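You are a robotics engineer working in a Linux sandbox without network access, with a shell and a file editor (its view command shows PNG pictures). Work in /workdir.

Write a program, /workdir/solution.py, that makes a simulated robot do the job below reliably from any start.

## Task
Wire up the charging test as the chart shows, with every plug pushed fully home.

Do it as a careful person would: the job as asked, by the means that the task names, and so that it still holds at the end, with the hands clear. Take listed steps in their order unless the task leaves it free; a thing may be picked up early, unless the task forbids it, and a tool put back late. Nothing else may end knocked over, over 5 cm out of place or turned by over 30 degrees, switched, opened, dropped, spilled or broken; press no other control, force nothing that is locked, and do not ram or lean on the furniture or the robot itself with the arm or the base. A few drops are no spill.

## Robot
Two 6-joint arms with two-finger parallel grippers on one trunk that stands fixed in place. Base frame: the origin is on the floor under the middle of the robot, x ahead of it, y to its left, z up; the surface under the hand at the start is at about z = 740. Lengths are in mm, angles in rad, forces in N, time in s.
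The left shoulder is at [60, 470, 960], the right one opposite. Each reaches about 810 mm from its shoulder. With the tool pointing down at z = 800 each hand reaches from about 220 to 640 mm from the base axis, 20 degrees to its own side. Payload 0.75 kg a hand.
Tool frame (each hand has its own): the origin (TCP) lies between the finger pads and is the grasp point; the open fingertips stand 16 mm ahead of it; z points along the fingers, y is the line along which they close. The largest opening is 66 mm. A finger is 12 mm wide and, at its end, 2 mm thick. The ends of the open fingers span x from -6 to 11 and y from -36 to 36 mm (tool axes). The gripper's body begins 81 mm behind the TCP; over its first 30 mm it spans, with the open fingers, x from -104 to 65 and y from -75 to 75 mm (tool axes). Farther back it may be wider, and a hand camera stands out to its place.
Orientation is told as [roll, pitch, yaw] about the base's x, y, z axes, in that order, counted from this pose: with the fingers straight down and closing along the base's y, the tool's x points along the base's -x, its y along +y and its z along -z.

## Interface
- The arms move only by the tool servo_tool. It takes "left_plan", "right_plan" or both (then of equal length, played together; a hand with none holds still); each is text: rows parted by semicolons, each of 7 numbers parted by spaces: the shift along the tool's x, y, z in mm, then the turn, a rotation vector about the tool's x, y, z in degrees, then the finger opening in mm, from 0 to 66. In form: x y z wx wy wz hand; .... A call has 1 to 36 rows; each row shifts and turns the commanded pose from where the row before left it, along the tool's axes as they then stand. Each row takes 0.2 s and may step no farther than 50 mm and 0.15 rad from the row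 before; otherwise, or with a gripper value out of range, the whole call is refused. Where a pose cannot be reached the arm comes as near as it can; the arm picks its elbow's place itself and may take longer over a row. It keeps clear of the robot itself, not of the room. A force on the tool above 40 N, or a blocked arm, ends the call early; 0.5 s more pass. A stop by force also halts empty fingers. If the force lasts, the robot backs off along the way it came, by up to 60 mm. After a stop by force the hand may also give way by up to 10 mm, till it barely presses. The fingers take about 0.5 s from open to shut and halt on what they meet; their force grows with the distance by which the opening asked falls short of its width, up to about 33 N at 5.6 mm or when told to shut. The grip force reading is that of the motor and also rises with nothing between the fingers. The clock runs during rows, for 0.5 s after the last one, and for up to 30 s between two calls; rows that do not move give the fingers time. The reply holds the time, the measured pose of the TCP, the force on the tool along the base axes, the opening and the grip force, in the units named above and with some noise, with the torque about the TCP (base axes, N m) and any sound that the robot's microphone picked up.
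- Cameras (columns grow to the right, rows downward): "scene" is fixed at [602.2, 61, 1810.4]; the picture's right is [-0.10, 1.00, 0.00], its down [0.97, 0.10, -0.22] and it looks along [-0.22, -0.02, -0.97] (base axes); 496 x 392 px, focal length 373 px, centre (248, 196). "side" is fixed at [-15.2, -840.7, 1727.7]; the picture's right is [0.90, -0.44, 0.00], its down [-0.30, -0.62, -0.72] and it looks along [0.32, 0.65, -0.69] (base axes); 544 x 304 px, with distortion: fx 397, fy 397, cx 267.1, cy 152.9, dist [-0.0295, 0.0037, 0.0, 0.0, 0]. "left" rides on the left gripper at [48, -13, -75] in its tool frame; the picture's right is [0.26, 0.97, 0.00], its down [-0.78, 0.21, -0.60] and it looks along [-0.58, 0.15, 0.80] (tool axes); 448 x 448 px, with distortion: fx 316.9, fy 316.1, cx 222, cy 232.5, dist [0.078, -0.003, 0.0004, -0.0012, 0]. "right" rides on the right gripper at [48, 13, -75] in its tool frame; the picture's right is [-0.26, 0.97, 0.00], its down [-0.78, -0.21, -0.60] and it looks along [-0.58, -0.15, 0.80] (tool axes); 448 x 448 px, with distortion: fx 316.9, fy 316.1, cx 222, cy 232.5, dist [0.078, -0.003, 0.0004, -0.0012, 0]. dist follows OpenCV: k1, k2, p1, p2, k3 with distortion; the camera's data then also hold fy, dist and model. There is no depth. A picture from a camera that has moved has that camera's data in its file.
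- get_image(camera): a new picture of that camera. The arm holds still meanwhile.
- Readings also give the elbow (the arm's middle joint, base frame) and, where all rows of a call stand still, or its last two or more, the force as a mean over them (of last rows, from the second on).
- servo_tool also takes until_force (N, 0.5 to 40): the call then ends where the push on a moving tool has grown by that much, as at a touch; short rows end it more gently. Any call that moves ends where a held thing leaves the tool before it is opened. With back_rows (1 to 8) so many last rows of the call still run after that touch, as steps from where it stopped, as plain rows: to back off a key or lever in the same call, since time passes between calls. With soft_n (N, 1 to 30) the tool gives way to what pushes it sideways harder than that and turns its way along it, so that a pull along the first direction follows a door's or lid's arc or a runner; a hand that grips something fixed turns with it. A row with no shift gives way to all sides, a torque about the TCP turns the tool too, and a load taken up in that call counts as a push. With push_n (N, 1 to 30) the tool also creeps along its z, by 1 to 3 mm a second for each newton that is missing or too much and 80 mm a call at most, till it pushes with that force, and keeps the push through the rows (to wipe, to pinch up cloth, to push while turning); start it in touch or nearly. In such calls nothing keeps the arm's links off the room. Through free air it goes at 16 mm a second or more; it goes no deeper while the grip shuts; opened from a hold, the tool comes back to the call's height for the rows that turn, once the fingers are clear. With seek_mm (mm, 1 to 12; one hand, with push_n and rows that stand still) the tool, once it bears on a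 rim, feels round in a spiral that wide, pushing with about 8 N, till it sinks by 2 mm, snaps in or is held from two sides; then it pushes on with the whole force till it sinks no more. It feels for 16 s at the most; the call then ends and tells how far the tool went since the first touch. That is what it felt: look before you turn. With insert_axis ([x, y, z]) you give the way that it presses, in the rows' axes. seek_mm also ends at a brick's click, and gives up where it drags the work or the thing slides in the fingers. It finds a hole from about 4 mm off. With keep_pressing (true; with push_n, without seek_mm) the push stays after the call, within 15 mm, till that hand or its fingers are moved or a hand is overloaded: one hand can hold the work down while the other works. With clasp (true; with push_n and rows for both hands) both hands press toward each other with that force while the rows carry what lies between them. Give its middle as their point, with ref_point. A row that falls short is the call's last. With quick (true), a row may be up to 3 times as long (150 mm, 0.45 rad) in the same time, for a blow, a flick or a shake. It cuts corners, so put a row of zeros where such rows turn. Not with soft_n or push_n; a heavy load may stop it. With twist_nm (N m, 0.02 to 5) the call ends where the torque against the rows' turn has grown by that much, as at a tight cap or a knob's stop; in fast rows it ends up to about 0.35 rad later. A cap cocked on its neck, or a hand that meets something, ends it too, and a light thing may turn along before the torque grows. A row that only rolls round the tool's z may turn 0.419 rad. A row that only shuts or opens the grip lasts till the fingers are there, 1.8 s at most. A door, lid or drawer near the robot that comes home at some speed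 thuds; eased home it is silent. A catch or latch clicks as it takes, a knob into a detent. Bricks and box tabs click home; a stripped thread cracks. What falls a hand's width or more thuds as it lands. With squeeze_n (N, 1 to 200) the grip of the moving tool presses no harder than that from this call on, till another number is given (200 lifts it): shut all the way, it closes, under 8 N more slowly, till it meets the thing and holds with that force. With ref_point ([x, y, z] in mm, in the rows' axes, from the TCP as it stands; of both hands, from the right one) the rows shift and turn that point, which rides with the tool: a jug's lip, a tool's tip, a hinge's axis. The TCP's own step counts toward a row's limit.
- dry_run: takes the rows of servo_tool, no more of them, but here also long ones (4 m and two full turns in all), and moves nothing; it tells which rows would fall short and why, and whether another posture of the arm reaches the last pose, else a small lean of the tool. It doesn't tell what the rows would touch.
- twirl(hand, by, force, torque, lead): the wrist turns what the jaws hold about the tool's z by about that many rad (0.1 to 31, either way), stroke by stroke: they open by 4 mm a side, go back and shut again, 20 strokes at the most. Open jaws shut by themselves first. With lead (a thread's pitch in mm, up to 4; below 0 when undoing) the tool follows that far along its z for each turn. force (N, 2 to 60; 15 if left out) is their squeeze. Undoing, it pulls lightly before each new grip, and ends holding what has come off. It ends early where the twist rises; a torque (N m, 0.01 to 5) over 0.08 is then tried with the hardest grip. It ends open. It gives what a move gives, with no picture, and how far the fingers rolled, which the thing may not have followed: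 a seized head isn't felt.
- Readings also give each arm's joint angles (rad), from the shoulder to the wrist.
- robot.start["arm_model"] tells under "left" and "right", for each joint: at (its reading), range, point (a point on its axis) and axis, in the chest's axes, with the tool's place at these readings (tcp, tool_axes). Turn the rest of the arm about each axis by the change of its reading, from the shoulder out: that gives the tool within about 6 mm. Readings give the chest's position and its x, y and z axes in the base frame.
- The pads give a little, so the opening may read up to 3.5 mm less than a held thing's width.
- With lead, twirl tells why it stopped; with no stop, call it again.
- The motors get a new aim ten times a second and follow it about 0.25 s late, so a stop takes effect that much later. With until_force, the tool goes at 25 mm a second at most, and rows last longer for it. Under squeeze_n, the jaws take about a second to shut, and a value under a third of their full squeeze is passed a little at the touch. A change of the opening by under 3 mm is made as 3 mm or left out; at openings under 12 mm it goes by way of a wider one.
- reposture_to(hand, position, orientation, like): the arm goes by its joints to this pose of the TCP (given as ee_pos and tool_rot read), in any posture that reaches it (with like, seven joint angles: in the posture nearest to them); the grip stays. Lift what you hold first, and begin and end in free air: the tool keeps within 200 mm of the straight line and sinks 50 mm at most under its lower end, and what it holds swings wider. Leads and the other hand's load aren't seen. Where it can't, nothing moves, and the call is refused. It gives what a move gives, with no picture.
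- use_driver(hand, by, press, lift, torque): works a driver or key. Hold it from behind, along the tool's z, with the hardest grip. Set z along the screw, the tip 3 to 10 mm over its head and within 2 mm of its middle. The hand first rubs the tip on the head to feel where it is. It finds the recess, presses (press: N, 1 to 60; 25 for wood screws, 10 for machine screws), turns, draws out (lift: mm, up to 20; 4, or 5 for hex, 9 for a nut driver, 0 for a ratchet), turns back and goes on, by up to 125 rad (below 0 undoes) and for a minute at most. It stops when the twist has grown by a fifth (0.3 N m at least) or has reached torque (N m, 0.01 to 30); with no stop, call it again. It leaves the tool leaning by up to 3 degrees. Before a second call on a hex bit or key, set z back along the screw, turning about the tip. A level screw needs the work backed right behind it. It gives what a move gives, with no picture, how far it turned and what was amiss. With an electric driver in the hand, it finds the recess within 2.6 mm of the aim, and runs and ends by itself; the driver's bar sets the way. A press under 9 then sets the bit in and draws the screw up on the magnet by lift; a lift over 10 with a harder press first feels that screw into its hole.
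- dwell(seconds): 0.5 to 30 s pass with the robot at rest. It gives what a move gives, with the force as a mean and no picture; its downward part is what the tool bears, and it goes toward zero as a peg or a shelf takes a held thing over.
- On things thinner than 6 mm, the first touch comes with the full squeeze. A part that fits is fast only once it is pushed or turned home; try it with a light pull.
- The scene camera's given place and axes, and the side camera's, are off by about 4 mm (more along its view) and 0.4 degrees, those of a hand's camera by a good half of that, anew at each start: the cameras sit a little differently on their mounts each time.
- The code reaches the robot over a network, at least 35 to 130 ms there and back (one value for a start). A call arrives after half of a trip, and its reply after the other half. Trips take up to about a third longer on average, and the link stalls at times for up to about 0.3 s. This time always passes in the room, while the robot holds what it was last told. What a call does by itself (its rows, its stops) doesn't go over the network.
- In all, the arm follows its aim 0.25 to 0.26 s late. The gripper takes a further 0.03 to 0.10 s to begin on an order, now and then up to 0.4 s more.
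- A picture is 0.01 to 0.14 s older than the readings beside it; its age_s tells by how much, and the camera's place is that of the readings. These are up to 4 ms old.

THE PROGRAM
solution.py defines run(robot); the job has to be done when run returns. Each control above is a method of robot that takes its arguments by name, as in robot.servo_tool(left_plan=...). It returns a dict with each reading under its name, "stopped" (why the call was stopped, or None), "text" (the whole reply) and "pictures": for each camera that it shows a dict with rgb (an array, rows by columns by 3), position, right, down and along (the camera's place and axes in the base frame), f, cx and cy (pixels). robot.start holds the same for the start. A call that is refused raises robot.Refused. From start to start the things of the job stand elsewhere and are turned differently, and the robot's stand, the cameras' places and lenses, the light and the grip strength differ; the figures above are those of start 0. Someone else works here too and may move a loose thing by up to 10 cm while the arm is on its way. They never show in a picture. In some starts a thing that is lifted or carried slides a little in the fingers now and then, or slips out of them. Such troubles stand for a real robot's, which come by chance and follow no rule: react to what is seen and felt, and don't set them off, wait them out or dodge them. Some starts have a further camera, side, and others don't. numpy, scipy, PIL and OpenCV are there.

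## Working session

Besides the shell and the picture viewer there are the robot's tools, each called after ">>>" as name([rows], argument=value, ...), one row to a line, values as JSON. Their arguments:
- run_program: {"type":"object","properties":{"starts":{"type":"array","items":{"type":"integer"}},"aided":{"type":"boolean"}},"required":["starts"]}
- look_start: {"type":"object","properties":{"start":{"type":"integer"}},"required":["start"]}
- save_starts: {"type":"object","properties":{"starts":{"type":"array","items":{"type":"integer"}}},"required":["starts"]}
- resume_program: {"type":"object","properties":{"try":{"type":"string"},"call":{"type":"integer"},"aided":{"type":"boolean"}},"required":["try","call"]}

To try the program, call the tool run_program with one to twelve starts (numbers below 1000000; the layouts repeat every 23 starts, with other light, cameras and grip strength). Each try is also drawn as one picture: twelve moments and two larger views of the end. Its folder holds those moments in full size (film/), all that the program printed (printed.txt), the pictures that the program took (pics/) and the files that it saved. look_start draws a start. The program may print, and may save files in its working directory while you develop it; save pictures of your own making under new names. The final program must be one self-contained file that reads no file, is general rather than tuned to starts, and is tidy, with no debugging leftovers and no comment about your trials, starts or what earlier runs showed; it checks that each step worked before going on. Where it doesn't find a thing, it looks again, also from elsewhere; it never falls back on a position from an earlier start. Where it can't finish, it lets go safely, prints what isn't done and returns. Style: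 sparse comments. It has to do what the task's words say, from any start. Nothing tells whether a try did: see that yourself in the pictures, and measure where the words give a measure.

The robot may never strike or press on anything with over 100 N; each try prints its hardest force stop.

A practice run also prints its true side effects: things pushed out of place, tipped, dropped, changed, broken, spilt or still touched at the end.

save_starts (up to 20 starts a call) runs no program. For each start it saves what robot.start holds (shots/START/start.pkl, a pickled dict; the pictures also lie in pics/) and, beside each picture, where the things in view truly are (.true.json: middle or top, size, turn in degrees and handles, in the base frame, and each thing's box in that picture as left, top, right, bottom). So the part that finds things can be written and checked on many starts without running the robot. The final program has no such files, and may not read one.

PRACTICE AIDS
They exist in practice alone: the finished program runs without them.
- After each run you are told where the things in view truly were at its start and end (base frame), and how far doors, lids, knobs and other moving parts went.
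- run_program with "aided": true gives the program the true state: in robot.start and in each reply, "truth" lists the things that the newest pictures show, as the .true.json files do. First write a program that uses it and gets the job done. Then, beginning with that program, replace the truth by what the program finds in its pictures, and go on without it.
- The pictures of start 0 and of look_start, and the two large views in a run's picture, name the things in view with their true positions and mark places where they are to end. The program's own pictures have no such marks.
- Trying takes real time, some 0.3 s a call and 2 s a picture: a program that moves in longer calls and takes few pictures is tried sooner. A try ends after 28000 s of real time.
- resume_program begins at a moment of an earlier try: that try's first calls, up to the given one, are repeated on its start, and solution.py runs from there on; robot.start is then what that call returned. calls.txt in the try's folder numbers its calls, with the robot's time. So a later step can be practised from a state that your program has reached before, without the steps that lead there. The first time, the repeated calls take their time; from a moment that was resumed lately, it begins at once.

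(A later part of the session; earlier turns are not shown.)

```bash
cd /workdir && cat src/d_find.py
```

```text
# ---------------------------------------------------------------- finding things

def find_row(view, floor):
    """How well the coloured devices match a picture, and the bench's place (x, y, z, yaw) in the base frame."""
    cell, (red, green, blue) = 4.0, np.moveaxis(view.soft, 2, 0)
    red, blue = (c / np.median(c / (green + 1)) for c in (red, blue))
    tints = {"red": red - 2 * green + np.minimum(blue, green), "green": green - np.maximum(red, blue),
             "yellow": np.minimum(red, green) - blue - np.abs(red - green), "blue": blue - 0.5 * (red + green)}
    level = np.maximum(np.maximum(red, green), blue) + 25
    xs, ys = np.arange(0, 1100, cell), np.arange(-1000, 1000, cell)
    uv = view.project(np.stack([*np.meshgrid(xs, ys, indexing="ij"), np.full((len(xs), len(ys)), floor + 45)], -1))
    maps = {k: np.clip(view.sample(uv, (t / level).astype(np.float32)) / 0.15 - 0.3, 0, 1) * view.shows(uv)
            for k, t in tints.items()}
    tops = [(k, 74, y, 74, 36) for k, y in PHONES.items()] + [("blue", 42, -218, 42, 42)]
    best = (-np.inf, None)
    for yaw in np.radians(np.arange(-30, 31, 2.0)):
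        local = np.stack(np.meshgrid(np.arange(-90, 91), np.arange(-110, 111), indexing="ij"), -1) * cell
        local, total = local @ turn(yaw)[:2, :2], 0
        for colour, x, y, a, b in tops:
            out = (np.abs(local - [x, y]) - [a, b]).max(-1)
            rim, around = (out < 0) & (out > -9), (out > 5) & (out < 18)
            kernel = (rim / rim.sum() - around / around.sum()).astype(np.float32)
            total = total + cv2.filter2D(maps[colour], -1, kernel, borderType=cv2.BORDER_CONSTANT) / len(tops)
        i, j = np.unravel_index(total.argmax(), total.shape)
        if total[i, j] > best[0]:
            best = float(total[i, j]), np.array([xs[i], ys[j], floor, yaw])
    return best


def sharpness(view, points):
    """Pixels per mm on the bench in the worst direction, less for a slanting look."""
    J = view.slopes(points)[..., :2]
    squares, area = (J * J).sum((-1, -2)) / 2, J[..., 0, 0] * J[..., 1, 1] - J[..., 0, 1] * J[..., 1, 0]
    least = np.sqrt(np.maximum(squares - np.sqrt(np.maximum(squares ** 2 - area ** 2, 0)), 0))
    return least * unit(view.pose[0] - points)[..., 2] * view.shows(view.project(points))


def choose_stations(cell, height):
    """Few hand poses whose pictures together show the bench in front of the devices: (arm, pose, y in view)."""
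    cells = np.array([[x, y, 0.0] for x in range(-290, 10, 20) for y in range(-480, 461, 20)] +
                     [[x, y + d, SOCKET_Z] for _, y, _ in SOCKETS.values() for x in (-35, -15, 5) for d in (-15, 0, 15)] * 2)
    options = []
    for arm in cell.arms.values():
        view = cell.frame(arm, View(cell.robot.start["pictures"][arm.name]))
        view.free = cv2.erode(view.free, np.ones((21, 21), np.uint8), borderValue=0)
        for x, y, tilt, yaw in itertools.product((-280, -220, -160, -100), range(-120, 481, 40), (-20, -8, 4, 16),
                                                 np.radians([0, -30, -60, -90])):
            pose = np.array([x, y * arm.side, height]), lean(tilt, yaw * arm.side)
            if arm.links.room(arm.postures(pose)[0]) > 0.2:
                view.pose = chain(pose, cell.belief.mount(arm))
                options.append((arm, pose, np.sqrt(np.clip((sharpness(view, cells) - 0.35) / 0.45, 0, 1))))
    gains, chosen = np.array([option[2] for option in options]), []

    def best(others):
        return int(np.maximum(gains, gains[others].max(0, initial=0)).sum(1).argmax())

    while len(chosen) < 10 and gains[chosen].max(0, initial=0).mean() < 0.99:
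        chosen.append(best(chosen))
        for i in 2 * list(range(len(chosen))):
            chosen[i] = best(chosen[:i] + chosen[i + 1:])
    log("stations", len(options), [(options[i][0].name, options[i][1][0]) for i in chosen], gains[chosen].max(0).mean())  #D
    stations = [(*options[i][:2], cells[gains[i] > 0.9, 1].mean()) for i in chosen]
    return sorted(stations, key=lambda s: (s[0].name, s[1][0][1] * s[0].side))


class Layer:
    """One picture laid flat on the bench, a cell per mm: how orange, how dark and how sharply seen."""
    CORNER, EXTENT = np.array([-360.0, -560.0]), (400, 1120)

    def __init__(self, view, solids):
        cells = np.dstack([np.moveaxis(np.indices(self.EXTENT), 0, -1) + self.CORNER, np.full(self.EXTENT, 3.0)])
        uv, coarse, self.view = view.project(cells), cells[2::4, 2::4], view
        behind = hidden(coarse.reshape(-1, 3), view.pose[0], solids + [[-3] * 3, [3] * 3]) | within(coarse.reshape(-1, 3), solids, 3)
        maps = np.dstack([sharpness(view, coarse), behind.reshape(coarse.shape[:2])])
        sharp, behind = np.moveaxis(cv2.resize(maps, self.EXTENT[::-1]), 2, 0)
        seen = view.shows(uv) & (behind < 0.5)
        self.quality = cv2.GaussianBlur(sharp, (0, 0), 6).astype(np.float32) * seen
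        flat = view.sample(uv, view.soft)
        bare = flat[seen & (cells[..., 0] > -250)]
        white = np.median(bare, 0) + 1 if len(bare) else np.ones(3, np.float32)
        view.soft, flat = view.soft * white.mean() / white, flat * white.mean() / white
        grey = np.where(seen, flat.max(2), 0)
        around = cv2.morphologyEx(grey, cv2.MORPH_CLOSE, np.ones((25, 25), np.uint8))
        self.orange = np.clip(orange(flat) / (flat[..., 0] + 20) / 0.28 - 0.2, 0, 1) * seen
        off_bench = np.clip(3 - 4 * around / white.mean(), 0, 0.6)
        self.dark = np.clip((around - grey) / (around + white.mean()) / 0.25 - 0.3, off_bench, 1) * seen * (1 - self.orange)
        self.flat = flat  #D

    @classmethod
    def index(cls, points):
        i = np.clip((points[..., :2] - cls.CORNER).round().astype(int), 0, np.array(cls.EXTENT) - 1)
        return i[..., 0], i[..., 1]

    def behind(self, points):
        """The cells that lie behind these points as the camera sees them."""
        eye = self.view.pose[0]
        return self.index(points + (points - eye) * (points[..., 2:] - 3) / (eye[2] - points[..., 2:]))

    def strangers(self, plug):
        """A map that is 1 where something other than this plug and its cord shows, 0 where nothing does, else NaN."""
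        own = np.zeros(self.EXTENT, np.uint8)
        body, cord = (np.array(self.behind(points), np.int32).T[:, ::-1].copy()
                      for points in (plug_corners(plug.kind, plug.pose, 1.2), plug.cord[:45]))
        cv2.fillConvexPoly(own, cv2.convexHull(body), 1)
        cv2.polylines(own, [cord], False, 1, 7)
        cv2.polylines(own, [cord[:4]], False, 1, 10)
        nose = self.behind(placed(np.array([plug.half * EX, (plug.half + plug.nose) * EX]), plug.pose))
        cv2.polylines(own, [np.array(nose, np.int32).T[:, ::-1].copy()], False, 1, round(2 * plug.half[1]))
        shows = np.maximum(self.orange * (1 if plug.kind == "round" else 1 - own), (self.dark - 0.33) * (1 - own))
        shows = cv2.dilate((shows > 0.3).astype(np.float32), np.ones((3, 3), np.uint8))
        return np.where((self.quality < 0.3) | (own > shows), np.nan, shows)


class Plug:
    def __init__(self, kind, pose, score=1.0, socket=None):
        self.kind, self.pose, self.score, self.socket = kind, pose, score, socket
        self.cord = self.mate = None
        self.half, _, self.nose = PLUGS[kind]

    def tail(self):
        return self.pose[0] - self.pose[1][:, 0] * self.half[0]

    def upright(self):
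        return abs(self.pose[1][2, 2]) > 0.7

    def level(self):
        return self.pose[0], turn(heading(self.pose[1]))

    def across(self):
        return 2 * self.half[1 if self.upright() else 2]

    def near(self, other):
        alike = (self.kind == "round") == (other.kind == "round")
        return alike and norm(self.pose[0] - other.pose[0]) < 8 and self.pose[1][:, 0] @ other.pose[1][:, 0] > 0.8

    def solid(self):
        return np.array([self.pose[0] - self.half, self.pose[0] + self.half])

    def curl(self):
        """The angle by which the cord turns to the left on its way from this plug."""
        dx, dy, _ = np.diff(self.cord, axis=0).T
        return wrap(np.diff(np.arctan2(dy, dx))).sum()


def contrast(view, kind, pose):
    """How well a plug's outline parts its colour from the surroundings, from 0 to 1."""
    uv, normals = view.edges(*plug_outline(view, kind, pose))
    ok, size = view.shows(uv), view.focal[0] / norm(pose[0] - view.pose[0])
    if ok.mean() < 0.4:
        return 0.0
    inner, outer, far = (view.sample((uv + normals * d)[None, ok], view.soft)[0]
                         for d in (0.8 + 0.5 * size, -0.8 - 0.5 * size, -2 - 3 * size))
    if kind == "round":
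        core = view.sample(view.project(placed(np.mgrid[-13:13:3, -2:3:2, 0:1].reshape(3, -1).T, pose))[None], view.soft)[0]
        filled = np.clip(4 - 5 * np.percentile(core.mean(1), 80) / np.percentile(far.mean(1) + 1, 70), 0, 1)
        step = np.minimum((outer.mean(1) - inner.mean(1)) / (0.45 * np.median(far) + 5), filled)
    else:
        step = (orange(inner) / (inner[:, 0] + 20) - np.maximum(orange(outer) / (outer[:, 0] + 20), 0)) / 0.22
    return float(np.clip(step, 0, 1).mean())


def identify(view, kind, place, yaw, slack=2.0, search=0):
    """The plug of a kind, lying flat or on its side, that best explains the picture at a place."""
    found, R = [], np.kron(np.eye(2), turn(yaw))
    doubt = R @ np.diag(spread([slack, slack, 0.6], [2, 0.8, 8]) ** 2) @ R.T
    for roll in (0,) if kind == "round" else (0, 1):
        pose = np.r_[place[:2], PLUGS[kind][0][2 - roll]], turn(yaw) @ rod(EX * roll * math.pi / 2)
        pose = fit_plug(view, kind, pose, doubt, (5, 4, 3, 2, 2) if search else (3, 2, 2), search)[0]
        found.append(Plug(kind, pose, contrast(view, kind, pose) * (1 - 0.1 * roll)))
    return max(found, key=lambda plug: plug.score)


def cheapest_pairs(costs, count, missing):
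    """The cheapest choice of count pairs (row, column) in which no index occurs twice."""
    @functools.lru_cache(None)
    def solve(free, left):
        if not left or len(free) < 2:
            return missing * left, ()
        options = [solve(free[1:], left)]
        for j in free[1:]:
            pair = min((free[0], j), (j, free[0]), key=lambda p: costs[p])
            if costs[pair] < missing:
                total, rest = solve(tuple(k for k in free[1:] if k != j), left - 1)
                options.append((total + costs[pair], (pair, *rest)))
        return min(options)

    return solve(tuple(range(len(costs))), count)


class Survey:
    """The loose plugs on the bench and the cords between them, from pictures taken above it."""
    LENGTH, STEP = 296.0, 3.0

    def __init__(self, layers):
        self.layers, self.quality = layers, np.array([layer.quality for layer in layers])
        self.colours = {False: np.array([layer.orange for layer in layers]), True: np.array([layer.dark for layer in layers])}
        best = self.quality.argmax(0)[None]
        self.mosaic = {black: np.take_along_axis(maps, best, 0)[0] for black, maps in self.colours.items()}
        self.clutter = np.maximum(*self.mosaic.values())

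    def blobs(self, black):
        """Places and headings of things shaped like a plug with a cord at one end."""
        grid, scores = np.moveaxis(np.indices((81, 81)), 0, -1) - 40.0, []
        yaws = np.radians(np.arange(0, 360, 10))
        for side, yaw in itertools.product((8,) if black else (11, 8), yaws):
            x, y = np.moveaxis(grid @ turn(yaw)[:2, :2], 2, 0)
            y = np.abs(y)
            zones = [(1.0, (np.abs(x) < 13) & (y < side - 4)), (-0.6, (np.abs(x) < 13) & (y > side) & (y < side + 4)),
                     (0.15, (x < -17) & (x > -30) & (y < 1.5)), (-0.25, (x < -18) & (x > -26) & (y > 5) & (y < 9)),
                     (-0.3 - 0.35 * black, (x > 17 + 10 * black) & (x < 23 + 17 * black) & (y < 4))]
            scores.append(cv2.filter2D(self.mosaic[black], -1, sum(w * z / z.sum() for w, z in zones).astype(np.float32)))
        scores = np.array(scores)
        best = scores.max(0)
        peaks = np.argwhere((best > 0.55) & (best == cv2.dilate(best, np.ones((17, 17), np.uint8))))
        peaks = sorted(map(tuple, peaks), key=lambda p: -best[p])[:18]
        return [(p + Layer.CORNER, yaws[scores[:, p[0], p[1]].argmax() % len(yaws)]) for p in peaks]

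    def candidates(self, kinds, closer):
        """For each thing that may be a plug, what it would be as either end of a lead; closer looks overrule."""
        found = []
        for place, yaw in self.blobs("round" in kinds):
            cells = Layer.index(place + oval(0, 0, 16, 16))
            view = max(self.layers, key=lambda layer: layer.quality[cells].min() + layer.quality[cells].mean()).view
            ends = [identify(view, kind, place, yaw) for kind in kinds]
            if max(end.score for end in ends) > 0.45 and all(norm(ends[0].pose[0] - other[0].pose[0]) > 9 for other in found):
                found.append([next((seen for was, seen in closer if was.kind == end.kind and was.near(end)), end) for end in ends])
            log("   candidate", place, round(math.degrees(yaw)), [(round(p.score, 2), p.upright()) for p in ends])  #D
        return found

    def cord_at(self, points, z, black):
        """How much the pictures speak for a cord at these places and this height."""
        eyes = np.array([layer.view.pose[0] for layer in self.layers])[:, None]
        flat = points + (points - eyes[..., :2]) * (z - 3) / (eyes[..., 2:] - z)
        cells = np.arange(len(eyes))[:, None], *Layer.index(flat)
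        weight = self.quality[cells] ** 8
        return ((self.colours[black][cells] * weight).sum(0) + 0.6e-5) / (weight.sum(0) + 1e-5)

    def trace(self, plug, ends):
        """The best smooth cord of the right length from a plug to each of the ends: its cost and its points."""
        bends = np.radians([-24, -16, -10, -5, 0, 5, 10, 16, 24])
        place, way, cost = plug.tail()[None, :2], np.array([heading(plug.pose[1]) + math.pi]), np.zeros(1)
        rise, trail, best = plug.pose[0][2] - 4, [], []
        for length in np.arange(self.STEP, self.LENGTH + 40, self.STEP):
            z = 3 + rise * math.cos(min(length / 130, 1) * math.pi / 2) ** 2
            way = (way[:, None] + bends).ravel()
            place = np.repeat(place, len(bends), 0) + self.STEP * np.c_[np.cos(way), np.sin(way)]
            cost = (cost[:, None] + 5 * bends ** 2).ravel()
            order = np.argsort(cost)
            cell = np.c_[place / 1.5, way / 0.17][order].round().astype(int) @ [1000000, 1000, 1]
            keep = order[np.unique(cell, return_index=True)[1]]
            cost[keep] += 2 * (1 - self.cord_at(place[keep], z, plug.kind == "round")) ** 2
            keep = keep[np.argsort(cost[keep])[:1500]]
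            keep = keep[cost[keep] < cost[keep[0]] + 16]
            place, way, cost = place[keep], way[keep], cost[keep]
            trail.append((place, z, keep // len(bends)))
            short = (length - self.LENGTH + 0.25 * rise) / (8 if plug.socket else 4)
            if len(trail) == 45:
                best = [(min(50 + cost[0], 70), len(trail), 0)] * len(ends)
            for i, end in enumerate(ends if length > 200 else ()):
                total = cost + (norm(place - end.tail()[:2]) / 2.5) ** 2 + (wrap(way - heading(end.pose[1])) / 0.3) ** 2
                best[i] = min(best[i], (total.min() + 8 * math.log(1 + short ** 2 / 8), len(trail), total.argmin()))
        cords = []
        for _, count, i in best:
            points = []
            for places, z, parents in trail[count - 1::-1]:
                points.append([*places[i], z])
                i = parents[i]
            cords.append(np.array([plug.tail(), *points[::-1]]))
        return [option[0] for option in best], cords

    def leads(self, kinds, count, seated, memory):
        """Pairs the plugs up by their cords and by what is remembered; gives (end, end, margin) for each lead.

        A plug whose other end is not found gets a stand-in of score 0 where its cord is lost.
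        """
        ends = [[plug if plug.kind == kind else None for kind in kinds] for plug in seated] + self.candidates(kinds, memory.closer)
        plugs = [max(filter(None, options), key=lambda plug: plug.score) for options in ends]
        traces = [self.trace(plug, plugs) for plug in plugs]
        cords = np.array([trace[0] for trace in traces]).reshape(len(plugs), len(plugs))
        cords[:, :len(seated)] = cords[:len(seated)].T - 40
        cords[:len(seated)] = cords[:, :len(seated)].T
        costs, doubts = np.full(cords.shape, np.inf), memory.doubts(plugs)
        for i, j in itertools.permutations(range(len(ends)), 2):
            a, b = ends[i][0], ends[j][1]
            if a and b and not (a.socket and b.socket) and norm(a.tail() - b.tail()) < self.LENGTH:
                costs[i, j] = (cords[i, j] + cords[j, i]) / 2 + 30 * (2 - a.score - b.score) + doubts[i, j]
        total, chosen = cheapest_pairs(costs, count, 75)
        leads = []
        for i, j in chosen:
            others, a, b = costs.copy(), ends[i][0], ends[j][1]
            others[i, j] = others[j, i] = np.inf
            a.cord, b.cord = traces[i][1][j], traces[j][1][i]
            a.mate, b.mate = b, a
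            for end in (a, b):
                if end.socket and len(end.cord) > 60:
                    end.mate.cord = end.cord[::-1]
            leads.append((a, b, cheapest_pairs(others, count, 75)[0] - total))
            log("  lead", *[(p.socket or p.pose[0][:2].round(), round(math.degrees(heading(p.pose[1]))), round(p.score, 2)) for p in (a, b)], "cost %.0f margin %.0f" % (costs[i, j], leads[-1][2]))  #D
        singles = [i for i, plug in enumerate(plugs) if i not in itertools.chain(*chosen) and plug.score > 0.6]
        for i in sorted(singles, key=lambda i: -plugs[i].score)[:max(count - len(leads), sum(i < len(seated) for i in singles))]:
            plug, first = plugs[i], plugs[i] is ends[i][0]
            plug.cord, plug.mate = traces[i][1][i], Plug(kinds[first], (traces[i][1][i][-1], np.eye(3)), 0.0)
            plug.mate.cord, plug.mate.mate = plug.cord[::-1], plug
            leads.append((plug, plug.mate, 0) if first else (plug.mate, plug, 0))
            log("  single", plug.kind, plug.socket or plug.pose[0][:2].round(), round(plug.score, 2))  #D
        sketch(self, leads)  #D
        return leads

    def litter(self, plug, hoisted):
        """A map of the area in square mm of other plugs and cords near each cell, once this plug is taken away."""
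        clutter, lines = self.clutter.copy(), [(plug.cord[:None if hoisted else 30], 7)]
        lines += [(np.array([end.tail(), 2 * end.pose[0] - end.tail()]), 19) for end in (plug, plug.mate)[:1 + hoisted]]
        for line, width in lines:
            cv2.polylines(clutter, [np.array(Layer.index(line), np.int32).T[:, ::-1].copy()], False, 0, width)
        return cv2.GaussianBlur(clutter, (0, 0), 20) * 2 * math.pi * 20 ** 2


class Memory:
    """What earlier surveys, closer looks and the robot's own moves tell about the leads."""

    def __init__(self):
        self.leads, self.closer, self.laid = [], [], {}

    def keep(self, found):
        sure = [(a, b) for a, b, margin in found if margin > 8]
        self.leads = sure + [old for old in self.leads if not any(a.near(b) for a in old for b in itertools.chain(*sure))]

    def doubts(self, plugs):
        """What speaks against each two of these plugs being the ends of one lead."""
        doubts = np.zeros((len(plugs), len(plugs)))
        for old in self.leads:
            places = [np.array([plug.near(end) for plug in plugs]) for end in old]
            if all(map(any, places)):
                doubts += np.array([0, 10, -8])[sum(place | place[:, None] for place in places)]
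        for (i, first), (j, other) in itertools.permutations(enumerate(plugs), 2):
            if first.socket in self.laid:
                doubts[[i, j], [j, i]] -= 20 * math.exp(-(norm(other.pose[0] - self.laid[first.socket]) / 35) ** 2)
        return doubts


class Surroundings:
    """The space near a plug that other plugs and cords may take up: what no picture shows to be empty."""

    def __init__(self, survey, plug, seated):
        points = np.mgrid[-130:131:2, -130:131:2, 2:56:2].reshape(3, -1).T + at_height(plug.pose, 0)[0]
        aloft = sum((norm(points - other.tail()) < 170 for other in seated), np.zeros(len(points)))
        points = points[(points[:, 0] < -3) & ((points[:, 2] < 11) | (aloft > 0))]
        shown = np.zeros(len(points), bool)
        for layer in sorted(survey.layers, key=lambda layer: -layer.quality[Layer.index(plug.pose[0])]):
            state = layer.strangers(plug)[layer.behind(points)]
            points, shown = points[state != 0], (shown | (state == 1))[state != 0]
        stub = np.mgrid[-45:31:2, -2:3:2, -4:3:2].reshape(3, -1).T
        self.points = np.vstack([points[shown], *(other.tail() + stub for other in seated)])
        self.weights = 0.025 + 0.04 * ((self.points[:, 0] > -75) & (self.points[:, 2] > 15))

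    def in_jaws(self, tool, width, opening):
        """About how many mm of cord the fingers would meet as they come in along their axis and shut."""
        x, y, z = placed(self.points, inverse(tool)).T
        depth, y = PINCH[2] - z, np.abs(y)
        swept = (depth > -2) & (depth < 55) & (np.abs(x - PINCH[0] + 0.085 * depth) < 6 + 0.29 * depth)
        return self.weights @ (swept & (y < opening / 2 + 2.5 + 0.435 * depth) & ((y > width / 2 - 2) | (depth < 8)))

    def over(self, plug, pose):
        """About how many mm of cord lie over a plug that is to be lifted from this pose."""
        x, y, z = placed(self.points, inverse(pose)).T
        return self.weights @ ((x > -plug.half[0] - 8) & (x < plug.half[0] + plug.nose + 3) & (np.abs(y) < plug.half[1] + 3) & (z > 0))
```

```bash
cd /workdir && cat src/f_job.py src/dbg.py
```

```text
# ---------------------------------------------------------------- the job

EXTRA_MOVE = 5.0
Move = collections.namedtuple("Move", "cost way via landing socket home")


def twisted(link):
    """Whether a lead's ends have to change sides for this link, which puts a loop into its cord."""
    return SOCKETS[link[0]][1] < SOCKETS[link[1]][1]


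def hazard(plug, link):
    """How much a finished link's hanging cord would be in the way of taking a plug."""
    ys, (x, y, _) = np.array([SOCKETS[socket][1] for socket in link]), plug.pose[0] - 5 * plug.pose[1][:, 0]
    half = np.ptp(ys) / 2 + 6
    depth = 135 - 0.47 * half
    near = norm(oval(-28, ys.mean(), depth, half, 25, 90, 270) - [x, y]).min()
    inside = norm([min(x + 28, 0) / depth, (y - ys.mean()) / half]) < 1
    return max(math.exp(-(near / 30) ** 2), 0.8 * inside) + (x > -65 and np.abs(ys - y).min() < 35)


def strain(plug, socket, mate):
    """How likely a lead is to roll a loose end over, because its ends lie the wrong way round."""
    crossing = mate.pose[0][1] - plug.pose[0][1] + 45 * (heading(mate.pose[1]) - heading(plug.pose[1]))
    return (np.clip(30 + crossing * (1 - 2 * LINKS[socket].index(socket)), 0, 160) / 36) ** 2


def schedule(leads, links):
    """For each lead and link that may come first: the least tangling to be expected if they do."""
    places = [np.mean([plug.pose[0][1] for plug in lead]) for lead in leads]
    middles = [np.mean([SOCKETS[socket][1] for socket in link]) for link in links]
    lateness = [twisted(link) * abs(SOCKETS[link[0]][1] - SOCKETS[link[1]][1]) for link in links]

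    def trouble(i, k, loose, empty):
        buried = [[hazard(plug, links[k]) for plug in leads[j]] for j in loose]
        return ((places[i] - middles[k]) / 200) ** 2 + 3 * sum(lateness[m] < lateness[k] for m in empty) + \
            sum(0.6 * sum(ends) + 2.5 * min(ends) for ends in buried)

    @functools.lru_cache(None)
    def options(loose, empty):
        return [(min(options(loose - {i}, empty - {k}), default=[0])[0] + trouble(i, k, loose - {i}, empty - {k}), i, k)
                for i, k in itertools.product(loose, empty) if leads[i][0].kind == SOCKETS[links[k][0]][0]]

    return sorted(options(frozenset(range(len(leads))), frozenset(range(len(links)))))


class Planner:
    """Weighs up the moves of one plug: into its socket, or first to a better place on the bench.

    A lead that is loose at both ends is hoisted clear of the others and let down on a free place.
    """

    def __init__(self, job, plug, socket, cost=0.0):
        self.job, self.cell, self.plug, self.socket, self.cost = job, job.cell, plug, socket, cost
        self.other = next(other for other in LINKS[socket] if other != socket)
        self.finished = [link for link in CHART if set(link) <= self.cell.seated]
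        self.surroundings = Surroundings(job.survey, plug, [self.cell.plug_in(s) for s in self.cell.seated if s != plug.socket])
        self.outs = [(0, shifted(plug.pose, -EX * (STAND_OFF + plug.nose)))] if plug.socket else ways_out(plug, self.surroundings)
        self.litter = job.survey.litter(plug, not plug.mate.socket)

    def before(self, socket):
        return shifted(self.cell.plug_in(socket).pose, -EX * 6)

    def crowding(self, plug):
        """What it costs to take a plug from this place later, for the things around it."""
        x, y, _ = place = plug.pose[0] - 5 * plug.pose[1][:, 0]
        return 0.025 * self.litter[Layer.index(place)] + 5 * max((hazard(plug, link) for link in self.finished), default=0) + \
            3 * sum(math.exp(-(norm(place - spoilt) / 30) ** 2) for spoilt in self.job.spoilt) + 99 * (x < -235 or not -470 < y < 400)

    def stranding(self, plug, socket, turning):
        """What it costs to bring a plug to its socket from about this place, for the arms' reach."""
        costs = []
        for dy, yaw in itertools.product((-18, 18), {-turning, turning}):
            lying = Plug(plug.kind, nudged(plug.pose, np.array([0, dy, 0, 0, 0, yaw])))
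            ways = find_ways(holders(self.cell, [Grasp(lying, 40), Grasp(lying, 24)]), self.before(socket))
            costs.append(next((way.cost for way in ways if way.route()), 2 * EXTRA_MOVE))
        return np.mean(costs)

    def landings(self, way, home):
        """Places for the lead's other end, the cheapest first, apart from reach."""
        if self.plug.mate.socket:
            return [(0.0, None)]
        side = 1 if self.plug.curl() < 3 * LINKS[self.socket].index(self.socket) - 1.5 else -1
        found = []
        for back, aside in itertools.product((50, 80, 110, 140, 170), (40, 70, 100, 135, 170)):
            landing = Landing(self.plug.mate.kind, (way.before[0], turn(heading(way.before[1]))), side, back, aside)
            cost = self.crowding(landing.plug) + 6 * math.exp(-(aside / 60) ** 2 - (back / 120) ** 2)
            found.append((cost * (1 if home else 0.4) + 0.004 * norm([back - 100, aside - 110]), landing))
        return sorted(found, key=lambda option: option[0])

    def holders(self, grasps):
        for grasp in grasps:
            grasp.among(self.surroundings)
            grasp.cost += 4 * sum(norm(grasp.tool()[0] - place) < 6 for place in self.job.botched)
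        return holders(self.cell, grasps)

    def cheapest(self, options, goal, home, cost, limit):
        """The cheapest move to a goal, if it stays under the limit."""
        best, ways = None, find_ways([option for option in options if cost + option[1].cost < limit], goal, self.outs)
        for extra, landing in self.landings(ways[0], home) if ways else ():
            way, via = next(((way, via) for way in ways if cost + extra + way.cost < limit and (via := way.route(landing))), (None, None))
            if way and landing and home:
                extra += self.stranding(landing.plug, self.other, 0.2)
            if way and cost + extra + way.cost < limit:
                limit = cost + extra + way.cost
                best = Move(limit, way, via, landing, self.socket, home)
        return best

    def direct(self, limit):
        """The best move that plugs in now."""
        grasps = [Grasp(self.plug, tilt, 0, along, space) for tilt, along, space
                  in itertools.product((40, 32, 24, 15), (-8, -5, -2, 1, 4), (7, 4.5)) if self.plug.upright()]
        into_phone = SOCKETS[self.socket][2] > 0 and not self.plug.mate.socket
        cost = self.cost + 3 * self.job.tries[self.socket, True] + into_phone
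        return self.cheapest(self.holders(grasps), self.before(self.socket), True, cost, limit)

    def spots(self):
        """Places on the bench for the plug, with what they cost apart from reach."""
        plug, mate = self.plug, self.plug.mate
        for x, y, yaw in itertools.product(range(-80, -221 if mate.socket else -141, -20), range(-420, 421, 30), (0, -0.6, 0.6)):
            spot = Plug(plug.kind, (np.array([x, y, plug.half[2]]), turn(yaw)))
            cost = 0.003 * norm(spot.pose[0] - self.before(self.socket)[0]) + 0.6 * abs(yaw)
            if not mate.socket:
                yield cost + self.crowding(spot), spot
            elif norm(spot.pose[0] - plug.pose[0]) > 35 and norm(spot.tail() - mate.tail()) < 215:
                yield cost + self.crowding(spot) + strain(spot, self.socket, mate) + 0.3 * abs(wrap(yaw - heading(plug.pose[1]))), spot

    def staged(self, limit):
        """The best move that lays the plug down elsewhere."""
        plug, shifts = self.plug, self.job.tries[self.socket, False]
        base, best = self.cost + EXTRA_MOVE + 3 * shifts + 3 * (not plug.mate.socket), None
        if base + 1 >= limit:
            return None
        roll = 0 if plug.upright() else (0.6, -0.6)[shifts % 2]
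        grasps = [Grasp(plug, *how, roll=roll) for how in itertools.product((40, 24, 10, -10), (0, 1), (-9, -2, 5), (7, 4.5))]
        grasps += [Grasp(plug, tilt, flip, 0, 5.5, steps) for tilt, flip, steps
                   in itertools.product((40, 20, 0), (0, 1), range(6, 40, 3))]
        options = self.holders(grasps)[:36]
        for cost, spot in sorted(self.spots(), key=lambda option: option[0])[:200 if options else 0]:
            if base + cost + options[0][1].cost < limit:
                cost += base + self.stranding(spot, self.socket, 0)
                best = self.cheapest(options, at_height(spot.pose, plug.pose[0][2]), False, cost, limit) or best
                limit = best.cost if best else limit
        return best


class Job:
    def __init__(self, robot):
        self.cell, self.hold, self.survey, self.link = Cell(robot), None, None, None
        self.stations, self.memory, self.tried, self.straightened = {}, Memory(), set(), set()
        self.failures, self.tries, self.botched, self.spoilt = collections.Counter(), collections.Counter(), [], []

    def calibrate(self):
        """Finds the cameras on the hands, the devices, and how each arm's readings are off."""
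        cell = self.cell
        views = {name: View(picture) for name, picture in cell.robot.start["pictures"].items()}
        for attempt in range(4):
            fits = {name: find_mount(views[name], cell.arms[name].mount, cell.arms[name].width) for name in HANDS}
            for name, (mount, share) in fits.items():
                if share > 0.7:
                    cell.arms[name].mount = mount
            for name, view in views.items():
                view.pose = view.given
            cameras = HANDS if attempt == 2 else set(views) - set(HANDS)
            score, row = max((find_row(views[name], BENCH_Z) for name in cameras), key=lambda found: found[0])
            log("mounts", [f[1] for f in fits.values()], "row", score, row)  #D
            if score > 0.2 and min(share for _, share in fits.values()) > 0.7:
                cell.belief = Belief(row)
                for name, arm in cell.arms.items():
                    cell.belief.absorb(cell.frame(arm, views[name]), arm)
                if all(map(self.calibrate_arm, cell.arms.values())):
                    return
            cell.belief = Belief([0, 0, BENCH_Z, 0])
            for arm in cell.arms.values():
                arm.opening = OPEN
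                arm.travel((np.array([300, (330 - 50 * attempt) * arm.side, 260]), lean(0, -0.15 * attempt * arm.side)))
            views = {name: cell.picture(name) for name in views}
        raise Trouble("the devices were not found")

    def calibrate_arm(self, arm):
        cell, good = self.cell, 0
        cell.take_turn(arm)
        arm.opening = OPEN
        for x, y, z, tilt, yaw in ((-170, 180, 180, 10, 0), (-120, 130, 90, 35, -0.4), (-110, 260, 80, 30, 0.2)):
            pose = np.array([x, y * arm.side, z]), lean(tilt, yaw * arm.side)
            arm.travel(pose, arm.postures(pose)[0])
            good += cell.absorb(cell.frame(arm, cell.picture(arm.name)), arm) > 0.6
        log("calibrated", arm.name, good, cell.belief.x[:13], np.degrees(cell.belief.x[cell.belief.OFFSET[arm.name]]))  #D
        return good >= 2

    def look_around(self, height, span=()):
        """Surveys the bench from above, all of it or only around a span of y, and checks the plugs that are in."""
        cell, views = self.cell, []
        if height not in self.stations:
            self.stations[height] = choose_stations(cell, height)
        for arm, pose, y in sorted(self.stations[height], key=lambda station: station[0] is not cell.active):
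            if not span or min(span) - 130 < y < max(span) + 130:
                cell.take_turn(arm)
                arm.opening = OPEN
                arm.travel(pose, arm.postures(pose)[0])
                views.append(cell.look(arm))
        self.survey = Survey([Layer(view, cell.solids()) for view in views])
        for socket in sorted(self.tried):
            if not span or min(span) - 45 < SOCKETS[socket][1] < max(span) + 45:
                self.check(socket, views)

    def inspect(self, view, socket):
        """The plug that a picture shows in a socket, how far it stands out, and its skew in degrees; or None."""
        plug = self.cell.plug_in(socket)
        size, pivot = view.focal[0] / norm(plug.pose[0] - view.pose[0]), np.eye(6)
        pivot[1, 5], pivot[2, 4] = -plug.half[0], plug.half[0]
        doubt = pivot @ np.diag(spread([4, 0.5, 0.4], [1, 1.5, 3]) ** 2) @ pivot.T
        pose, _, share = fit_plug(view, plug.kind, plug.pose, doubt, (5, 4, 3, 2, 2), int(4 + 4 * size))
        score, axis = contrast(view, plug.kind, pose), pose[1][:, 0]
        out, *aside = self.cell.belief.socket(socket)[0] - pose[0] - axis * plug.half[0]
        skew = math.degrees(norm(axis - plug.pose[1][:, 0]))
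        log("  gap", socket, "%.2f %.2f out %.1f skew %.0f" % (share, score, out, skew), np.array(aside))  #D
        self.fitted = pose  #D
        if share > 0.45 and score > 0.3 and norm(aside) < 2.5 and out < plug.nose + 2:
            return Plug(plug.kind, (pose[0], plug.pose[1]), socket=socket), out, skew

    def check(self, socket, views):
        """Has a close look at a socket unless these pictures plainly show it as it is thought to be."""
        corners, seated = plug_corners(SOCKETS[socket][0], self.cell.plug_in(socket).pose, 2), socket in self.cell.seated
        views = sorted(views, key=lambda view: -sharpness(view, corners).min())[:3]
        sightings = filter(None, (self.inspect(view, socket) for view in views if sharpness(view, corners).min() > 0.4))
        limit = 20 if socket in self.straightened else 6
        if seated != any(not seated or out < 2 and skew < limit for _, out, skew in sightings):
            plug = self.cell.plug_in(socket)
            log("REVISIT", socket)  #D
            for way in find_ways(holders(self.cell, [Grasp(plug, tilt, space=5.5) for tilt in (40, 32, 24, 15)]), plug.pose)[:1]:
                self.approach(way, 36)
                self.verify(way, socket)

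    def verify(self, way, socket, heard=False):
        """With the open hand just behind a socket: notes whether its plug is home, and presses it in if not."""
        cell, grasp = self.cell, way.grasp
        for attempt in range(4):
            view = cell.look(way.arm)
            sighting = self.inspect(view, socket)
            snap(view, "after", [plug_outline(view, SOCKETS[socket][0], self.fitted)[0]])  #D
            if not (sighting or heard):
                break
            grasp.plug, out, skew = sighting or (grasp.plug, 0, 0)
            if out < 2 + 1.2 * heard and (skew < 5 or socket in self.straightened):
                cell.seated.add(socket)
                return
            log("REPRESS", socket, attempt)  #D
            cell.seated.discard(socket)
            self.straightened.add(socket)
            self.hold, snaps = pinch(way.arm, grasp), cell.snaps
            if attempt < 2:
                self.hold.move(self.hold.facing(socket, grasp.plug.nose - out), push=10, ramp=3)
                self.hold.press(socket, inside=True)
            else:
                self.hold.insert(socket)
            heard = cell.snaps > snaps
            self.let_go()
        if socket in cell.seated or attempt:
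            cell.seated.discard(socket)
            self.link = LINKS[socket]
            raise Trouble(f"the plug is not in {socket}")

    def find_leads(self, links):
        """The leads of the same colours as those of these links that are not yet wired at both ends."""
        cell, found = self.cell, []
        for kinds in sorted({tuple(SOCKETS[socket][0] for socket in link) for link in links}):
            alike = [link for link in self.open_links() if SOCKETS[link[0]][0] == kinds[0]]
            seated = [cell.plug_in(socket) for link in alike for socket in link if socket in cell.seated]
            found += self.survey.leads(kinds, len(alike), seated, self.memory)
        self.memory.keep(found)
        return found

    def first_end(self):
        """The best move that begins a link."""
        links = self.open_links()
        leads = [(b, a) if a.kind == b.kind and a.curl() < b.curl() else (a, b) for a, b, _ in self.find_leads(links)]
        plans, best = sorted((cost + 0.6 * self.failures[links[k]], i, k) for cost, i, k in schedule(leads, links)), None
        log("plan", [(round(float(c), 1), int(leads[i][0].pose[0][1]), links[k][0]) for c, i, k in plans[:4]])  #D
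        ends = [(plug, socket, cost - plans[0][0]) for cost, i, k in plans[:4] for plug, socket in zip(leads[i], links[k]) if plug.score]
        for (weigh, least), (plug, socket, cost) in itertools.product(((Planner.direct, 0.3), (Planner.staged, 2 * EXTRA_MOVE)), ends):
            if not best or cost + least < best.cost:
                best = weigh(Planner(self, plug, socket, cost), best.cost if best else 60) or best
                log("   option", weigh.__name__, socket, plug.pose[0], best and round(best.cost, 1))  #D
        return best

    def second_end(self):
        """The best move that goes on with a link; if its loose end gives too much trouble, the link is begun anew."""
        first, socket = sorted(self.link, key=lambda socket: socket not in self.cell.seated)
        a, b, margin = next(lead for lead in self.find_leads([self.link]) if first in (lead[0].socket, lead[1].socket))
        plug, failures, best = a if b.socket else b, self.failures[self.link], None
        if plug.score and (margin > 8 or failures > 1):
            planner = Planner(self, plug, socket)
            best = planner.direct(60) if margin > max(8 - failures, 4) else None
            log("   option direct", best and round(best.cost, 1))  #D
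            best = planner.staged(best.cost if best else 60) or best
        if failures and not SOCKETS[first][2]:
            self.spoilt.append(self.memory.laid.get(first, plug.pose[0]))
            best = Planner(self, plug.mate, first, 22 - 4 * failures).direct(best.cost if best else 60) or best
        return best

    def choose(self):
        begun = [link for link in self.open_links() if set(link) & self.cell.seated]
        self.link = min(begun, key=self.failures.__getitem__, default=None)
        move = self.second_end() if begun else self.first_end()
        if not move:
            raise Trouble("no plug was found that can be taken")
        self.link = LINKS[move.socket]
        return move

    def approach(self, way, distance):
        self.cell.take_turn(way.arm)
        way.arm.opening = way.grasp.opening
        way.arm.travel(backed(way.grasp.tool(), distance), way.posture)

    def pick(self, way):
        """Takes a plug from the bench, slides it clear and lifts it."""
        arm, grasp, plug = way.arm, way.grasp, way.grasp.plug
        log("pick", arm.name, plug.kind, plug.pose[0], round(math.degrees(heading(plug.pose[1]))), grasp.how, "mess %.1f cost %.1f" % (grasp.mess, way.cost), "out", way.out[0] - plug.pose[0], way.posture)  #D
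        self.botched.append(grasp.tool()[0])
        self.approach(way, 40)
        view = self.cell.look(arm)
        if not grasp.steps:
            seen = grasp.plug = identify(view, plug.kind, plug.pose[0], heading(plug.pose[1]), 4, 25)
            log("  above %.2f" % seen.score, seen.upright(), show(gap(seen.pose, plug.pose)))  #D
            snap(view, "above", [plug_outline(view, plug.kind, seen.pose)[0]])  #D
            if seen.score < 0.4 or norm(seen.pose[0] - plug.pose[0]) > 12 or seen.upright() != plug.upright():
                self.memory.closer.append((plug, seen if seen.score > 0.6 and seen.near(plug) else Plug(plug.kind, plug.pose, 0.1)))
                raise Trouble("the plug does not lie where it was seen")
        if grasp.steps: snap(view, "above", [plug.cord[:40], [grasp.tool()[0] + grasp.tool()[1] @ PINCH]])  #D
        self.memory.closer.clear()
        hold = self.hold = pinch(arm, grasp)
        if not grasp.steps and abs(arm.width + 1.1 - grasp.width) > 1.6:
            self.let_go()
            raise Trouble("the fingers did not shut on the plug alone")
        if plug.upright() and not grasp.steps:
            hold.look(0.7, [2, 0.5, 2])
        out = shifted(hold.pose(), way.out[0] - plug.pose[0])
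        hold.carry(out, at_height(out, LIFT), step=14)
        self.botched.clear()

    def unplug(self, way):
        """Takes a plug out of its socket again and lifts it."""
        log("UNPLUG", way.grasp.plug.socket)  #D
        self.approach(way, 36)
        self.cell.look(way.arm)
        hold = pinch(way.arm, way.grasp)
        hold.pull()
        self.hold, self.failures[self.link] = hold, 0
        hold.carry(at_height(way.out, LIFT), step=14)
        for socket in self.link:
            self.tries[socket, True] = self.tries[socket, False] = 0

    def fetch(self, move):
        """Plugs one plug in, or else moves it to a better place."""
        cell, way, socket, plug = self.cell, move.way, move.socket, move.way.grasp.plug
        log("=====" if move.home else "STAGE", socket, way.goal[0], round(heading(way.goal[1]), 1), "cost %.1f" % move.cost, move.landing and (move.landing.plug.pose[0], round(math.degrees(heading(move.landing.plug.pose[1])))), [p[0] for p in move.via])  #D
        self.tries[socket, move.home] += 1
        (self.unplug if plug.socket else self.pick)(way)
        self.hold.carry(move.via[0], step=25)
        if move.landing:
            self.hold.carry(move.via[1], step=15, rest=8)
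            self.memory.laid[socket] = move.landing.plug.pose[0]
        self.hold.carry(move.via[-1], step=20)
        if not move.home:
            self.hold.lay(way.goal)
            plug.pose, self.hold, self.tries[socket, True] = way.goal, None, 0
            self.failures[self.link] += self.tries[socket, False] > 1
            if plug.mate.socket:
                self.memory.laid[plug.mate.socket] = plug.pose[0]
            return
        snaps = cell.snaps
        self.tried.add(socket)
        self.hold.insert(socket)
        self.let_go()
        plug.pose = cell.plug_in(socket).pose
        self.straightened.discard(socket)
        cell.seated.add(socket)
        self.verify(way, socket, cell.snaps > snaps)
        self.tries[socket, True] = self.tries[socket, False] = self.failures[self.link] = 0
        log("SEATED", socket)  #D

    def let_go(self):
        hold, self.hold = self.hold, None
        hold.release()

    def recover(self):
        """Lays down whatever is held, away from the devices, and draws the fingers back."""
        hold, self.hold = self.hold, None
        if hold and hold.pose()[0][2] > 15 and not hold.lost():
            place, R = hold.pose()
            spot = np.array([min(place[0], -100), place[1], hold.plug.half[2]]), turn(heading(R))
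            try:
                hold.move(at_height(spot, place[2]), at_height(spot, LIFT), step=12, ramp=3)
                return hold.lay(spot)
            except Trouble:
                pass
        if hold:
            hold.release()

    def open_links(self):
        return [link for link in CHART if not set(link) <= self.cell.seated]

    def work(self):
        self.calibrate()
        span, setbacks = (), 0
        for _ in range(60):
            if _ > 22: break  #D
            if setbacks > 20:
                break
            try:
                self.look_around((240, 200, 275)[setbacks % 3], span)
                if not self.open_links():
                    break
                pops, move = self.cell.pops, self.choose()
                self.fetch(move)
                begun = move.home and move.landing and self.cell.pops == pops
                span = (SOCKETS[move.socket][1], move.landing.plug.pose[0][1]) if begun else ()
            except (Trouble, self.cell.robot.Refused) as trouble:
                log("TROUBLE", trouble)  #D
                span, setbacks = (), setbacks + 1
                self.failures[self.link] += 1
                self.recover()
                if setbacks > 7: break  #D


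def run(robot):
    job = Job(robot)
    for step in (job.work, job.recover, *(arm.park for arm in job.cell.arms.values())):
        try:
            step()
        except (Trouble, robot.Refused) as trouble:
            print("Stopped:", trouble)
    for link in job.open_links():
        print("Not done: %s to %s" % link)


import pickle, time, os
np.set_printoptions(linewidth=220, suppress=True, precision=2)
REC = []
def log(*a, **k):
    with open('say.txt', 'a') as f: print('[%d]' % len(REC), *a, file=f, **k)
def record(cell, tool, arguments, reply):
    r = dict(reply); r['tool'] = tool; r['args'] = arguments; r['x'] = cell.belief.x.copy()
    r['aim'] = {h: (a.aim.copy(), a.q.copy(), np.array(a.friction(a.q)[0]-a.q+np.outer([-1,1],a.friction(a.q)[1]))) for h, a in cell.arms.items()}
    r['mount'] = {h: a.mount for h, a in cell.arms.items()}; r['width'] = {h: a.width for h, a in cell.arms.items()}; r['doubt'] = cell.belief.doubt.copy() if r['pictures'] else None
    r['seated'] = set(cell.seated); REC.append(r)
    odd = [l for l in reply['text'].split('\n') if not l.startswith(('left', 'right', 'chest', 'clock', 'taken', 'stops so'))]
    if odd or reply['stopped']: log('REPLY', reply['stopped'], odd)
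def show(d): return d*[1,1,1,57.3,57.3,57.3]
def sketch(sv, leads):
    if not hasattr(sv,'im'):
        b=sv.quality.argmax(0)
        sv.im=(np.take_along_axis(np.array([l.flat for l in sv.layers]),b[None,...,None],0)[0]*(sv.quality.max(0)>0)[...,None]).clip(0,255).astype(np.uint8)[...,::-1].copy()
    im=sv.im
    line=lambda c,closed,col:cv2.polylines(im,[((c-Layer.CORNER)[:,::-1]*16).astype(np.int32)],closed,col,1,cv2.LINE_AA,4)
    for lead,col in zip(leads,[(255,0,0),(0,150,0),(255,0,255),(0,0,0)]):
        if lead[0].kind=='round': col=(255,255,0)
        for q in lead[:2]:
            c=np.array([[1,1],[1,-1],[-1,-1],[-1,1]])*q.half[:2];line(np.r_[c[:1],[[q.half[0]+q.nose,0]],c[1:]]@q.level()[1][:2,:2].T+q.pose[0][:2],True,col)
        line(lead[0].cord[:,:2],False,col)
    sv.picture=im[::-1,::-1]
    if REC: cv2.imwrite('s_%04d_survey.jpg'%len(REC),sv.picture,[1,88])
def snap(view, name, points=None, scale=2):
    im = cv2.resize(view.rgb[..., ::-1], None, fx=scale, fy=scale, interpolation=cv2.INTER_CUBIC)
    for k, P in enumerate(points or []):
        if len(P):
            for u in view.project(np.array(P)).clip(-999,999): cv2.circle(im, tuple(int(v) for v in ((u + .5) * scale - .5) * 16), 12, [(255, 0, 255), (0, 255, 0), (255, 255, 0), (0, 0, 255)][k % 4], -1, cv2.LINE_AA, 4)
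    cv2.imwrite('s_%04d_%s.jpg' % (len(REC), name), im[::-1, ::-1], [1, 88])
_run = run
def run(robot):
    try: _run(robot)
    except Exception:
        import traceback; log(traceback.format_exc()); raise
    finally:
        pickle.dump([robot.start] + REC, open('log.pkl', 'wb'))
```

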